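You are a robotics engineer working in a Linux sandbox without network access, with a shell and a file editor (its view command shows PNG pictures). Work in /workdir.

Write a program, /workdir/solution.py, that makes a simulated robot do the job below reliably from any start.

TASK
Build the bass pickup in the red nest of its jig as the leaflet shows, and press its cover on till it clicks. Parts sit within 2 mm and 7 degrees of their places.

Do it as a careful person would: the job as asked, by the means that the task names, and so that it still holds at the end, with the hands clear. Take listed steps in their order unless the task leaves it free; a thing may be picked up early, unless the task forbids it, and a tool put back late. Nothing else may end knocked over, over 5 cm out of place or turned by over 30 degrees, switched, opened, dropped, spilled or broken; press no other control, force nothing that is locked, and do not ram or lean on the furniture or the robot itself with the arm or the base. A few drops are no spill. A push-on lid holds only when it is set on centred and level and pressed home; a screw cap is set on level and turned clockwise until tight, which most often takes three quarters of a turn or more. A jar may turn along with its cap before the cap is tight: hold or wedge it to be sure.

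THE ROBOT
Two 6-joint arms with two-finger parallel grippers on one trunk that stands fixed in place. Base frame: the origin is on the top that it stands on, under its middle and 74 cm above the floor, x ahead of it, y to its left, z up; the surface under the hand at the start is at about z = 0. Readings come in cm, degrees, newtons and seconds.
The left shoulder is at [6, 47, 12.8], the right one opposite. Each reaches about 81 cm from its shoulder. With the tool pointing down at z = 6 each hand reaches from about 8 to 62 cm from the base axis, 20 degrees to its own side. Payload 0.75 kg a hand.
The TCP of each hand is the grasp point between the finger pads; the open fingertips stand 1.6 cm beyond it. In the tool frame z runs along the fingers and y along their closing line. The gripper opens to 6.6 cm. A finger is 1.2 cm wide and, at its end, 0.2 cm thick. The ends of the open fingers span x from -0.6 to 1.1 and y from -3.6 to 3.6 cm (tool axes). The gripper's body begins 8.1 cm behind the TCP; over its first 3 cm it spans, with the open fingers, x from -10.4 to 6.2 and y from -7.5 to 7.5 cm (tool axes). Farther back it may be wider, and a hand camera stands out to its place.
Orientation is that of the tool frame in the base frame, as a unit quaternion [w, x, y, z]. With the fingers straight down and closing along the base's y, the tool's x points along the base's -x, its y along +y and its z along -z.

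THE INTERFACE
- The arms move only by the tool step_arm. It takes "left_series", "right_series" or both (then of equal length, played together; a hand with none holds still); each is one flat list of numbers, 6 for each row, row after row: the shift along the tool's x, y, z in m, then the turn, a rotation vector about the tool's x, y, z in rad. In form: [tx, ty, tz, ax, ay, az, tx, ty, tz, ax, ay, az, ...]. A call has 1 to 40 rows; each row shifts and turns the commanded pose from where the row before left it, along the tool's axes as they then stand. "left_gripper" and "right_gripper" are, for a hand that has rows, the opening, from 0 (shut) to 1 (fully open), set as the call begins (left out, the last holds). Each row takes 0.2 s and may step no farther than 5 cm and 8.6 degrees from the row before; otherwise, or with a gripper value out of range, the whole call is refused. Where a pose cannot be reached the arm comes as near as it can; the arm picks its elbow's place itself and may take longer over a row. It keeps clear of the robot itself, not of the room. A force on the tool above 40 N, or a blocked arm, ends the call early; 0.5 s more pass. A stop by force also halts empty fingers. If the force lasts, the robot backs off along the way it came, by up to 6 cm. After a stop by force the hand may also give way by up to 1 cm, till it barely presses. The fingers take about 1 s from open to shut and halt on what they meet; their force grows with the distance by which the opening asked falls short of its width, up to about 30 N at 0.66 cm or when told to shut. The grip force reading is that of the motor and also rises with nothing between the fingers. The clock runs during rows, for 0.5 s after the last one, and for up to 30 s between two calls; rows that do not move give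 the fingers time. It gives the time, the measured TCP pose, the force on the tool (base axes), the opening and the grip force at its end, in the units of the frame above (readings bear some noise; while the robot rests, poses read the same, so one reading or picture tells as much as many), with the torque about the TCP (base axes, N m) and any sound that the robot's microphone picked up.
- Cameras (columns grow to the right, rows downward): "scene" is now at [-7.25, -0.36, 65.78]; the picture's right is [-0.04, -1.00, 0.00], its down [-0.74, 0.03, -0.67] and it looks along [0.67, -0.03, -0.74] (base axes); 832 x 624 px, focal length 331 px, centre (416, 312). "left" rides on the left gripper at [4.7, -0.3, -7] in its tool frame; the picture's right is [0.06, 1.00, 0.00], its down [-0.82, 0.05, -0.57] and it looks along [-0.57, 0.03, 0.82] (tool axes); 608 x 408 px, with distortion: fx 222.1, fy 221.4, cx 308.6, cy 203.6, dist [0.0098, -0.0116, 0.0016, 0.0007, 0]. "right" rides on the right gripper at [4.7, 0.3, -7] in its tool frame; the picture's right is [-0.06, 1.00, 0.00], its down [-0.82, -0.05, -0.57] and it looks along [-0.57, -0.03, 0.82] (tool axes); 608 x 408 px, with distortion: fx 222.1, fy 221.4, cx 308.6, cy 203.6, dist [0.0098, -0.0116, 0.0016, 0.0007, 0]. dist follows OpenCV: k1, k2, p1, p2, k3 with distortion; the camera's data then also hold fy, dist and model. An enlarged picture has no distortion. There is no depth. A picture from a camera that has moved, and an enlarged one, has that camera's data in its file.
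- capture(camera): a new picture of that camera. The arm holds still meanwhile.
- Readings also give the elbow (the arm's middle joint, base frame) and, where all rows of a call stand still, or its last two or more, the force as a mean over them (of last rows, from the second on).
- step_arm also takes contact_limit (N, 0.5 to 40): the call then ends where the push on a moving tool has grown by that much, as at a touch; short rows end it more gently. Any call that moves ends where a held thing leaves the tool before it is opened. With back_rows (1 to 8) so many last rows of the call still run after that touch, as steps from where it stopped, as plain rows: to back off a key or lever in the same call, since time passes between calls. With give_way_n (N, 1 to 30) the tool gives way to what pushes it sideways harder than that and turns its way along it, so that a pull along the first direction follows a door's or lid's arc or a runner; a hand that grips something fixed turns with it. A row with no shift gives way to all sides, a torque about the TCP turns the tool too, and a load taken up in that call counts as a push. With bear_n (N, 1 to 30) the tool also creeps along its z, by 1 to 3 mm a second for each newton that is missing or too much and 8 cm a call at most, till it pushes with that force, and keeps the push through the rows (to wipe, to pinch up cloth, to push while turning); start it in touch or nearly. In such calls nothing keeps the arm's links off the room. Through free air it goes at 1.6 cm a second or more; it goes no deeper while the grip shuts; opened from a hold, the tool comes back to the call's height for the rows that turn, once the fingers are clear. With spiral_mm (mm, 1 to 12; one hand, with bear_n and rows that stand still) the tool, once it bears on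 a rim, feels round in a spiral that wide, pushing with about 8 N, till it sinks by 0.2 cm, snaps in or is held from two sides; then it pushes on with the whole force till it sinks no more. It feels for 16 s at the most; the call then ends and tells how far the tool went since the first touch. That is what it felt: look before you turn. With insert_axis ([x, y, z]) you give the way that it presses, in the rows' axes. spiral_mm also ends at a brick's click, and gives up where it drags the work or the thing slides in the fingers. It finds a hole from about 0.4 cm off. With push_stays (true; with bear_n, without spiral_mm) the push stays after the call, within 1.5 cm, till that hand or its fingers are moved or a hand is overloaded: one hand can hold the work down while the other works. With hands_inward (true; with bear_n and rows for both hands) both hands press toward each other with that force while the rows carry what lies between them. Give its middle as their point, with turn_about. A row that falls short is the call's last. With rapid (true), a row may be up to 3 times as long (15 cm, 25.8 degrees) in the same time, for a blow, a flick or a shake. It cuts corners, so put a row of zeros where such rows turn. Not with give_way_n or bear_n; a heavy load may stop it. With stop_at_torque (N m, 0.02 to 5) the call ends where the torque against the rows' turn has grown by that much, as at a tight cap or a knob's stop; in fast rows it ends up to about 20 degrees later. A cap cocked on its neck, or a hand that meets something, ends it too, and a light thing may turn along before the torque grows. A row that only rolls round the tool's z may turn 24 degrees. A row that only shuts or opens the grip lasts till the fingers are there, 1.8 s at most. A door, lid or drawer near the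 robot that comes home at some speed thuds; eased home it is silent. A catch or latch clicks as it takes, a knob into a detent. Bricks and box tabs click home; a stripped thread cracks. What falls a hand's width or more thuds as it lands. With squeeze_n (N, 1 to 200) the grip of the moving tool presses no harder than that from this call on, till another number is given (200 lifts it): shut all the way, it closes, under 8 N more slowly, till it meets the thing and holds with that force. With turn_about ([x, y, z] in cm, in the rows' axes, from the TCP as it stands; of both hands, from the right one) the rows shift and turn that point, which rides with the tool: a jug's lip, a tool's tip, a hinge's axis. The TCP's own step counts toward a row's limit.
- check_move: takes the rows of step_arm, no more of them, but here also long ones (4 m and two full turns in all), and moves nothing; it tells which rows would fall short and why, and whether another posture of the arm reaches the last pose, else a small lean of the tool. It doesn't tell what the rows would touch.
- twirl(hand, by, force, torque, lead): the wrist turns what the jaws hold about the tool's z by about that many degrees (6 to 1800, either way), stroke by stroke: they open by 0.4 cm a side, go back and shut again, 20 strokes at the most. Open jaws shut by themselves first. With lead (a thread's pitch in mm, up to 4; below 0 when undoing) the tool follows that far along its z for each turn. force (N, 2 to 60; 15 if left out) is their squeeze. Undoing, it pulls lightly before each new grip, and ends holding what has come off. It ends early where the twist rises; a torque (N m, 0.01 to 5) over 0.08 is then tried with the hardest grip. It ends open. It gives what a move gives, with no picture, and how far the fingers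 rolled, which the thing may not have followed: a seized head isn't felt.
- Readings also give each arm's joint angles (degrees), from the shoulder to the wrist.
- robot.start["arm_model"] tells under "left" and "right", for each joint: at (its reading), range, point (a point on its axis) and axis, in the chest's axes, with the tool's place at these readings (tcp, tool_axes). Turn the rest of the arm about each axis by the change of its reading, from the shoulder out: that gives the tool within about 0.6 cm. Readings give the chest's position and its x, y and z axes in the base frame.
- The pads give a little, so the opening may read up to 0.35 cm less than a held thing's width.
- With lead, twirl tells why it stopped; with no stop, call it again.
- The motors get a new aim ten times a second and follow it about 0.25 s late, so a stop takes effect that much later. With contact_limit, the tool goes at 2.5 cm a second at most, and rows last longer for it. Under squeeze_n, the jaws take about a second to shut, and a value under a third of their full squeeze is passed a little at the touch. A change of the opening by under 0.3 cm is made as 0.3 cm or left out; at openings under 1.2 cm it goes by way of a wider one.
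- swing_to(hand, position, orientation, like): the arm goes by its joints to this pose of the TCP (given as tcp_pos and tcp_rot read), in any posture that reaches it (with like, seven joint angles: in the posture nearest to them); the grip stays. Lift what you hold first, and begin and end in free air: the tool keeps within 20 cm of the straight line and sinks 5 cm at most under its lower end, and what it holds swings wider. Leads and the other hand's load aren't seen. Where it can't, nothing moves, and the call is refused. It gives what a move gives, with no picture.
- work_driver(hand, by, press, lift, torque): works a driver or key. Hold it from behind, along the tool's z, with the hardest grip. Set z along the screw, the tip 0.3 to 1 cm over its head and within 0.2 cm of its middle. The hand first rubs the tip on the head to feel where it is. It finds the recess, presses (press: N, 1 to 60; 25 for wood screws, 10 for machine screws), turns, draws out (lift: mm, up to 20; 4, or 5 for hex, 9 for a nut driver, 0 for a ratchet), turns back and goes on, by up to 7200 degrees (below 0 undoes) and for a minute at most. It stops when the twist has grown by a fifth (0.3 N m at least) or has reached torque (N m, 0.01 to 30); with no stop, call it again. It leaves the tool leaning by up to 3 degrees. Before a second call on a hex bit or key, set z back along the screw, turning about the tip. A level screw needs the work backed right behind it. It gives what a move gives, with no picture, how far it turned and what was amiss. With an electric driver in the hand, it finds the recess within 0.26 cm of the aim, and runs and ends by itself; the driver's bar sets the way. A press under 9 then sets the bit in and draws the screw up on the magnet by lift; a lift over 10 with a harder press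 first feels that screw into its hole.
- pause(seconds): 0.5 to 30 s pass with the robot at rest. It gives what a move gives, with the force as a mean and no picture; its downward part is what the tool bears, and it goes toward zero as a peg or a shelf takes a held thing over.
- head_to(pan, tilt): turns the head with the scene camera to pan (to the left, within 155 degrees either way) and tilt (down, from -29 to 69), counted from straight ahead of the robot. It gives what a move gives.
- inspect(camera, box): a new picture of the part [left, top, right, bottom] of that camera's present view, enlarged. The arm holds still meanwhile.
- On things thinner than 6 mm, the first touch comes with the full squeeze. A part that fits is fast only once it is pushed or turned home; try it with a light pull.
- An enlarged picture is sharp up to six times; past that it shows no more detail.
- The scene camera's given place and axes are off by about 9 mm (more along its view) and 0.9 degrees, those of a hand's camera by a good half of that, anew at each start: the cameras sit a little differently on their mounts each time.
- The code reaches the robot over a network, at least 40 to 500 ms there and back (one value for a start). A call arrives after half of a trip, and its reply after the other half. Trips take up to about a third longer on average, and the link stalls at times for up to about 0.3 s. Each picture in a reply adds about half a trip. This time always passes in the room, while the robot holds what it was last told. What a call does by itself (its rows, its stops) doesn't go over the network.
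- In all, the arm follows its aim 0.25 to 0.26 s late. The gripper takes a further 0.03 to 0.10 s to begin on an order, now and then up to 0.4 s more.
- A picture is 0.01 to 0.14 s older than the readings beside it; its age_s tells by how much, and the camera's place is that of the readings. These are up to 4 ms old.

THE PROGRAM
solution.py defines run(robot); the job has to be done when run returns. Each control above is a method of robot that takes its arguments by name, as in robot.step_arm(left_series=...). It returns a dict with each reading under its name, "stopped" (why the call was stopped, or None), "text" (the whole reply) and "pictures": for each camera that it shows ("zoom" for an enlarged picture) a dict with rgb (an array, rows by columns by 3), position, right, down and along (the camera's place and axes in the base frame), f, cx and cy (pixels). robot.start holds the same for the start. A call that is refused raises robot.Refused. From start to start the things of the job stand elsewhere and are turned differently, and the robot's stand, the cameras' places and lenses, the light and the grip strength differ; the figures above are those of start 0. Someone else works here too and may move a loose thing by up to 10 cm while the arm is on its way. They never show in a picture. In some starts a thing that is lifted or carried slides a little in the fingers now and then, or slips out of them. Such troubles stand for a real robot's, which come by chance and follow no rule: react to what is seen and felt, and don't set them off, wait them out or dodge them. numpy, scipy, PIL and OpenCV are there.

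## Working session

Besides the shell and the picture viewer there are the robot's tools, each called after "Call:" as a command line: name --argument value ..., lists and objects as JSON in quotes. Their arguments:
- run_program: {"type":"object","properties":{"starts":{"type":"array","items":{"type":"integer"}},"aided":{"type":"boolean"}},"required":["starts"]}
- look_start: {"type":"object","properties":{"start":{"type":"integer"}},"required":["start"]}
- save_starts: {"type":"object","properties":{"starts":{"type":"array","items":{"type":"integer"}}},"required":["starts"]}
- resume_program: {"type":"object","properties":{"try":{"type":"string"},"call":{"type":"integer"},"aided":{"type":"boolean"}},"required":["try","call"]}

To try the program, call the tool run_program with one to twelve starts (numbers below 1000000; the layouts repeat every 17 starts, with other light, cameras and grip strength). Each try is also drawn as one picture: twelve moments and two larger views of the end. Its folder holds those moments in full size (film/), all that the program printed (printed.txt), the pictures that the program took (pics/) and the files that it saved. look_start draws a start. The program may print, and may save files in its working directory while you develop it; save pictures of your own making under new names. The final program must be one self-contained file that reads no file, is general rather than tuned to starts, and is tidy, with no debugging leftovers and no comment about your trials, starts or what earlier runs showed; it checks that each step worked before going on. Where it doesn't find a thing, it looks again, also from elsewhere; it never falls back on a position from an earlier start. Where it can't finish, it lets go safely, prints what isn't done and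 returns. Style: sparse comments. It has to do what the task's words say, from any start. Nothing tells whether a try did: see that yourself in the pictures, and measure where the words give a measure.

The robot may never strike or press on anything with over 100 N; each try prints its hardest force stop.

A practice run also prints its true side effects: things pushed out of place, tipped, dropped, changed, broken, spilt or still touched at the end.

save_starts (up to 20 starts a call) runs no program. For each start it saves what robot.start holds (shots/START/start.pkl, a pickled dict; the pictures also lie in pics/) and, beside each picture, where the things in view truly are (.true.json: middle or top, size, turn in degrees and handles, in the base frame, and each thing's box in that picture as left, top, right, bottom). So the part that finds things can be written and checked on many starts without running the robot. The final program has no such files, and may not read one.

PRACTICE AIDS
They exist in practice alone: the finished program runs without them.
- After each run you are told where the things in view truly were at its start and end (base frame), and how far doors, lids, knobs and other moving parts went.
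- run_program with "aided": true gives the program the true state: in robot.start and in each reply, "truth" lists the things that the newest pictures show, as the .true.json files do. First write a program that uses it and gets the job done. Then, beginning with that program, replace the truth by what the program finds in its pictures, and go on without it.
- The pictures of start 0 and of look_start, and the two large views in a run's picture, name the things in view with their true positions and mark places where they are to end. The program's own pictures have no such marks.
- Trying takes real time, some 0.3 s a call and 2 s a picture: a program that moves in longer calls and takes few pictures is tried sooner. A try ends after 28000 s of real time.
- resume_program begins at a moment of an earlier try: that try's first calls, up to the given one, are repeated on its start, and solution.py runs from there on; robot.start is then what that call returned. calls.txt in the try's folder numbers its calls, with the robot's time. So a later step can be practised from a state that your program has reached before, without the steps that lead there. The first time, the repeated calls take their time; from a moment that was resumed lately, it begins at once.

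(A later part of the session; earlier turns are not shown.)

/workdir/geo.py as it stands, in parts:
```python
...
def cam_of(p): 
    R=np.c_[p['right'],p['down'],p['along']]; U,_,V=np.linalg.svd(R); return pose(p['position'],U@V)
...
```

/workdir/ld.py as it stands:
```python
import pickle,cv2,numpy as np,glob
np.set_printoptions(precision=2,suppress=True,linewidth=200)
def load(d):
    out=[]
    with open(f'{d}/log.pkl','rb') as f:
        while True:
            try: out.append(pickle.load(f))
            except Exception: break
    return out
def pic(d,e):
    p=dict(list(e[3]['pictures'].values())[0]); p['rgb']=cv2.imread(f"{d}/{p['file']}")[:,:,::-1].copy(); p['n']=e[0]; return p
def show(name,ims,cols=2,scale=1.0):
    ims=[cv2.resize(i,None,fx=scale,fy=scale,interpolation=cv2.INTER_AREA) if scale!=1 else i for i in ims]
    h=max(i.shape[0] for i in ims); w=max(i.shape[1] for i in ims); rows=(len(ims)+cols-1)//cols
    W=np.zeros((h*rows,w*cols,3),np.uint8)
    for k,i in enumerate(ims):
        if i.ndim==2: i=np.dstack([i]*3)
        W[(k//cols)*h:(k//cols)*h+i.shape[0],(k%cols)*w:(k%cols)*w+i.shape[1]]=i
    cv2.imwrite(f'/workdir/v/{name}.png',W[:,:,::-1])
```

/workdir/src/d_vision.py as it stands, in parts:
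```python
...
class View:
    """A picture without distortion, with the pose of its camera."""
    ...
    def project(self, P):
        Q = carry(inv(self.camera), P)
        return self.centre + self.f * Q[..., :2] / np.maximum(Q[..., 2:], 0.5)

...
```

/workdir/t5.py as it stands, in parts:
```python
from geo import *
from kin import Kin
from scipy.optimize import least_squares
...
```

View /workdir/v/a.png

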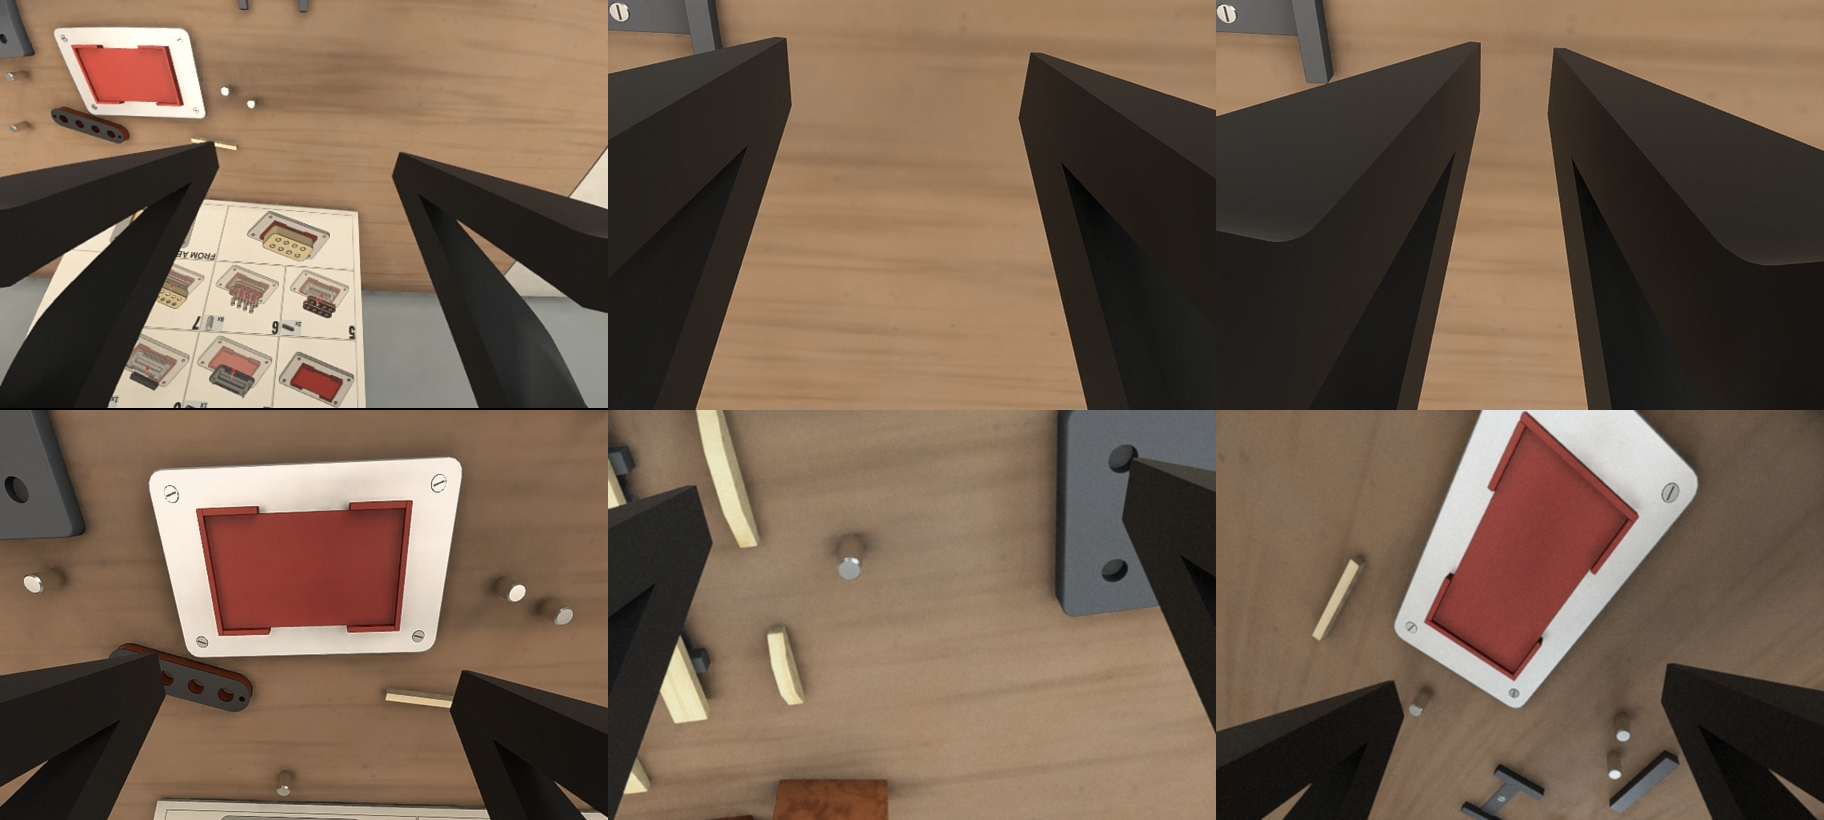

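```bash
cd /workdir; sed -i 's/^from kin import Kin/from kin import Kin/' t5.py; python3 t5.py 2>&1 | grep -v '^      ' | cut -c1-150 | head -20; cat t4.py | head -40
```

```text
_start6 left off 14 off [-0.24 -0.25  0.35  1.05 -0.88 -1.8 ] sag [-0.  0. -0.  0. -0. -0.] rms [0.03 0.06 0.03 0.07 0.2  0.09]
_start6 left off+sag 14 off [-0.23 -0.28 -0.84  1.1  -0.95 -1.71] sag [-0.   -0.    0.36 -0.9  -0.71 -1.43] rms [0.04 0.04 0.02 0.09 0.14 0.09]
     mount [-0.97  0.14  0.78  0.1  -0.28  0.03] tip in tool [ 0.35 -0.07  1.46] [-0.07  0.36 -0.05] z of {'jig': -0.12}
_start6 right off 26 off [-1.41 -0.68  0.5   3.41  0.23  1.59] sag [ 0. -0. -0.  0. -0.  0.] rms [0.02 0.02 0.03 0.2  0.69 0.05]
_start6 right off+sag 26 off [-1.42 -1.03  1.06  3.41  0.29  1.6 ] sag [-0.    0.04 -0.15 -0.53  0.12 -2.59] rms [0.02 0.01 0.03 0.21 0.7  0.05]
     mount [-0.55 -0.01  0.3   0.29  0.46  0.03] tip in tool [ 0.37 -0.05  1.71] [-0.78  0.6  -0.95] z of {'jig': -0.12, 'rack': -0.07}
_start7 left off 30 off [-0.01  0.5  -0.92 -0.84  1.8   0.68] sag [-0. -0.  0.  0.  0.  0.] rms [0.02 0.02 0.02 0.3  0.49 0.03]
_start7 left off+sag 30 off [-0.    0.51 -0.72 -0.84  1.96  0.71] sag [ 0.   -0.01 -0.11  0.57  0.64 -1.67] rms [0.02 0.02 0.02 0.31 0.48 0.03]
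     mount [ 0.06 -0.11  0.33  0.69  0.14 -0.01] tip in tool [ 0.32 -0.    1.83] [-0.66 -0.22 -0.62] z of {'jig': -0.17, 'rack': -0.17}
_start7 right off 13 off [-0.37  0.43 -0.37  0.7   0.61 -1.32] sag [-0.  0.  0.  0. -0. -0.] rms [0.02 0.02 0.03 0.14 0.42 0.04]
_start7 right off+sag 13 off [-0.29  0.91 -0.5   0.66  0.7  -1.09] sag [ 0.   -0.07 -0.   -0.21  0.42  0.31] rms [0.01 0.02 0.01 0.17 0.4  0.04]
     mount [ 0.41  0.34 -0.13  0.25  0.34 -0.05] tip in tool [ 0.31 -0.03  1.68] [-0.07  0.35  0.28] z of {'rack': -0.13}
start12 left off 10 off [ 1.59  1.53 -1.28 -5.77  1.48  6.71] sag [ 0.  0.  0. -0.  0. -0.] rms [0.02 0.04 0.03 1.4  0.24 0.05]
start12 left off+sag 10 off [ 1.65  0.35  0.91 -5.69  1.29  6.88] sag [ 0.    0.17 -0.58 -1.95 -1.95  1.21] rms [0.02 0.04 0.04 1.34 0.22 0.05]
     mount [-0.09 -0.48 -0.15 -0.2   0.24 -0.05] tip in tool [ 0.34 -0.09  1.45] [-0.2   0.18 -0.64] z of {'jig': -0.41}
start12 right off 26 off [ 1.29  0.79 -0.97 -3.61  0.33  0.78] sag [ 0.  0. -0. -0. -0.  0.] rms [0.02 0.02 0.03 0.09 0.33 0.03]
start12 right off+sag 26 off [ 1.24  1.37 -1.16 -3.57  0.37  0.7 ] sag [-0.   -0.07  0.01 -0.52  0.17 -2.87] rms [0.02 0.02 0.02 0.11 0.31 0.03]
     mount [-0.51 -0.3   0.92 -0.27  0.49  0.04] tip in tool [ 0.39 -0.05  1.52] [0.59 0.48 0.19] z of {'jig': -0.1, 'rack': -0.03}
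from geo import *
TIP=pose((0,0,1.6),np.diag([1.,-1,-1]))
def tcp(r,h):
    q=r[h+'_tcp_rot']; return pose(r[h+'_tcp_pos'],Rotation.from_quat([*q[1:],q[0]]).as_matrix())
for h in ('left','right'):
    Ms=[]
    for s in range(17):
        r=pickle.load(open(f'shots/{s}/start.pkl','rb')); Ms.append(inv(tcp(r,h))@cam_of(r['pictures'][h]))
    print(h,np.mean([M[:3,3] for M in Ms],0).round(3),np.mean([rotvec(M) for M in Ms],0).round(4).tolist(),np.std([M[:3,3] for M in Ms],0))
out={}; racks=[]
for d in ['runs/006_start6','runs/006_start7','runs/006_start12']:
    L=load(d); E=[e for e in L if e[4]=='scene' and e[1]=='inspect']; fix={}
    for e,(nm,s) in zip(E,(('jig',JIG),('rack',RACK))):
        p=pic(d,e); v=View(p,cam_of(p)); c=v.on_level(np.array([416,312.]),1.5)
        f=locate(v,[(s,I4)],flat(c[0],c[1],0,-np.pi/2),spread(1.5,.8,1,2)); fix[nm]=f.T; print(d,nm,f.score.round(2),f.T[:3,3],np.degrees(rotvec(f.T@flat(0,0,0,np.pi/2))))
        if nm=='rack': racks.append([v,f.T])
    truth=[e for e in L if e[1]=='capture'][0][3]['truth']
    rec=[]
    for k,e in enumerate(L):
        if e[1]=='inspect' and e[4] in('jig','rack','plate','cover','coil'):
            v=handview(d,e); h=e[2]['camera']; r=L[k-1][3]
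            if e[4] in fix: T0=flat(*fix[e[4]][:2,3],0,yaw_of(fix[e[4]])); key=e[4]
            else:
                t=min([t for t in truth if t['name'].endswith(e[4])],key=lambda t:norm(np.array(t['centre'][:2])-v.on_level(np.array([304,204.]),1)[:2])); T0=flat(*t['centre'][:2],0,t['yaw']*DEG); key=e[4]+str(t['centre'])
            s=dict(jig=JIG,rack=RACK,plate=BASE,cover=COVER,coil=COIL)[e[4]]
            f=locate(v,[(s,I4)],T0,spread(1.5,1,3,3),tries=8)
            rec.append(dict(n=e[0],h=h,key=key,T0=T0,T=f.T,info=f.info,score=f.score,cam=v.camera,q=np.radians(np.array(r[h+'_joint angles'])[[0,1,3,4,5,6]])))
            if e[4]=='rack' and f.score>0.4: racks.append([v,f.T])
    print([(x['key'][:3],round(float(x['score']),2)) for x in rec if x['score']<0.8])
    out[d]=(L[0][3],rec)
G=bundle(m_rack,dict(L=15.9,W=8.4,r=.55,h=1.5,hr=.52,p=4.,y=2.25),racks,['L','W','r','h','hr','y'],5)
pickle.dump(out,open('cal.pkl','wb'))
```

```bash
cd /workdir
cat > sv.py <<'E'
from geo import *
import json
RUNS=['004_start17','004_start1','004_start2','007_start4','004_start5','007_start8','007_start10','004_start16']
def mosaic(tiles):
    f=np.mean([t['f'] for t in tiles])
    low=np.min([[-t['cx']*f/t['f'],-t['cy']*f/t['f']] for t in tiles],0)
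    high=np.max([(np.array(t['rgb'].shape[1::-1])-[t['cx'],t['cy']])*f/t['f'] for t in tiles],0)
    size=tuple((high-low).astype(int)); total=np.zeros((size[1],size[0],4),np.float32)
    for t in tiles:
        k=f/t['f']; h,w=t['rgb'].shape[:2]
        M=np.array([[k,0,-low[0]-k*t['cx']+(k-1)/2],[0,k,-low[1]-k*t['cy']+(k-1)/2]])
        weight=np.minimum.outer(np.minimum(np.arange(h),np.arange(h)[::-1]),np.minimum(np.arange(w),np.arange(w)[::-1]))[...,None]
        total+=cv2.warpAffine((np.dstack([t['rgb'],np.ones((h,w))])*weight).astype(np.float32),M,size)
    return dict(rgb=(total[...,:3]/np.maximum(total[...,3:],1e-3)).astype(np.uint8),f=f,cx=-low[0],cy=-low[1])
def tiles_of(r):
    d='runs/'+r; L=load(d); E=[e for e in L if e[1]=='inspect' and e[2]['camera']=='scene'][:6]
    s=int(r.split('start')[1])%17
    truth=json.load(open(sorted(glob.glob(f'shots/{s}/pics/*scene*.true.json'))[0]))['things']
    return [pic(d,e) for e in E],truth
if __name__=='__main__':
    ims=[]
    for r in (RUNS[2],RUNS[6]):
        T,_=tiles_of(r); m=mosaic(T); print(m['rgb'].shape,m['f'])
        l=np.log(cv2.GaussianBlur(m['rgb'].astype(np.float32),(0,0),1.2)+8); w=l[...,0]-l[...,2]; y=l.mean(2)
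        ims+=[m['rgb'],np.clip(128+(w-np.median(w))*300,0,255).astype(np.uint8)]
    show('a',[i[:,300:1900] for i in ims],2,0.6)
E
python3 sv.py
```

```text
(1140, 2145, 3) 1399.8999999999999
(1141, 2146, 3) 1398.8666666666668
```

View /workdir/v/a.png

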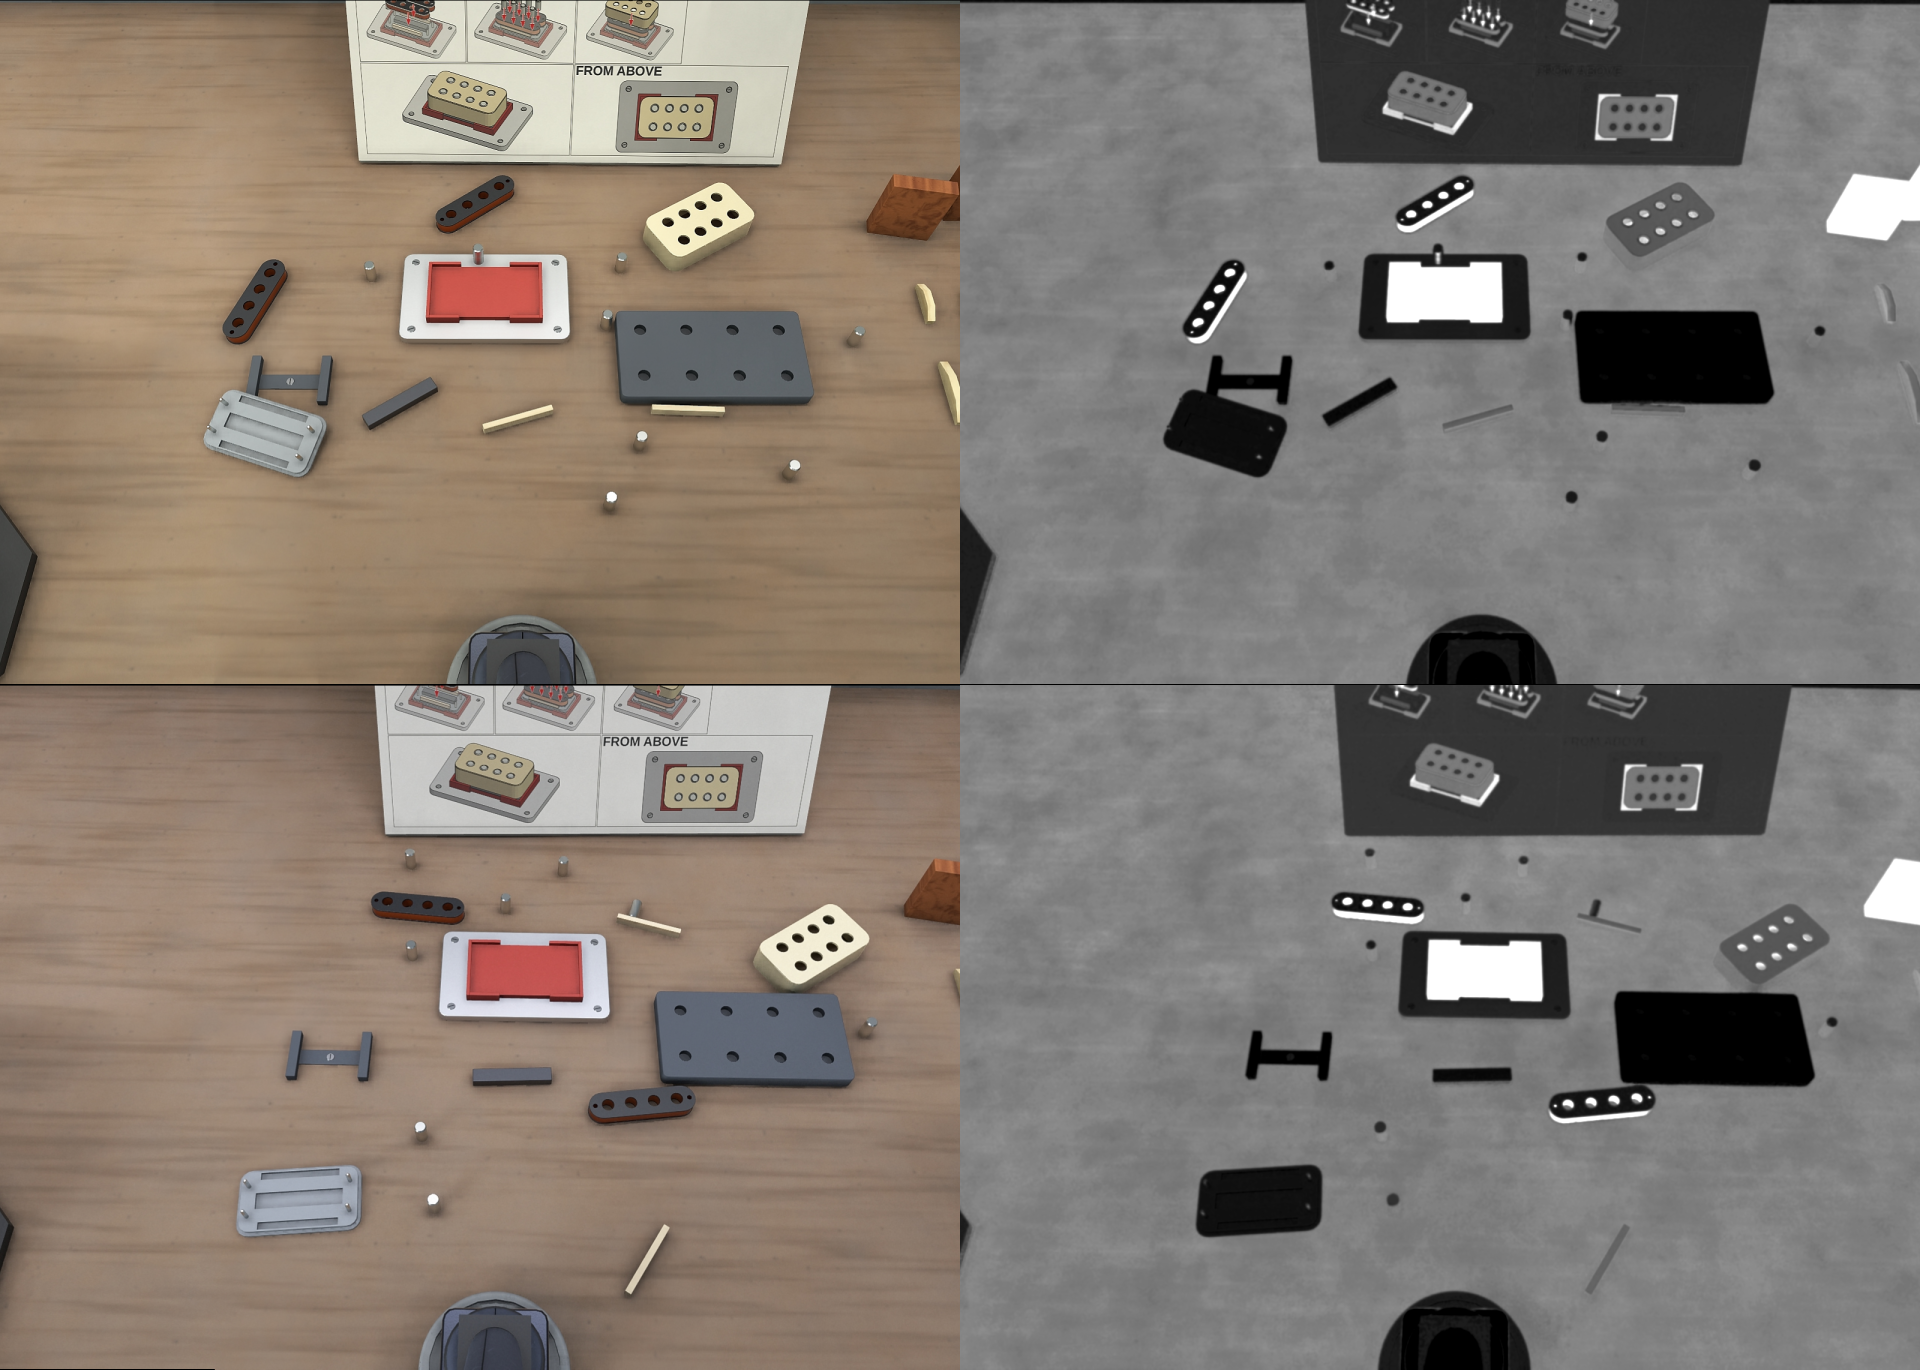

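```bash
cd /workdir; cat > t9.py <<'E'
from sv import *
ims=[]
for r,P in (('004_start2',[(38,4,1),(23,-14,.5),(31,-8,1)]),('007_start4',[(31.6,7.3,1)]),('004_start16',[(35,6,1),(28,30,0)]),('004_start5',[(28,6,0),(28,-34,0)]),('007_start10',[(41.5,-12.4,0),(22,-12,0)]),('004_start17',[(62,-4.6,0)]),('004_start1',[(38,10,0)])):
    T,_=tiles_of(r); m=mosaic(T); v=View(m,cam_of(T[0]))
    for p in P:
        u=v.project(np.array(p,float)).astype(int); ims.append(cv2.resize(m['rgb'][max(u[1]-75,0):u[1]+75,u[0]-100:u[0]+100],None,fx=2.2,fy=2.2,interpolation=cv2.INTER_CUBIC))
show('a',ims,4)
E
python3 t9.py
```

```text
(no output)
```

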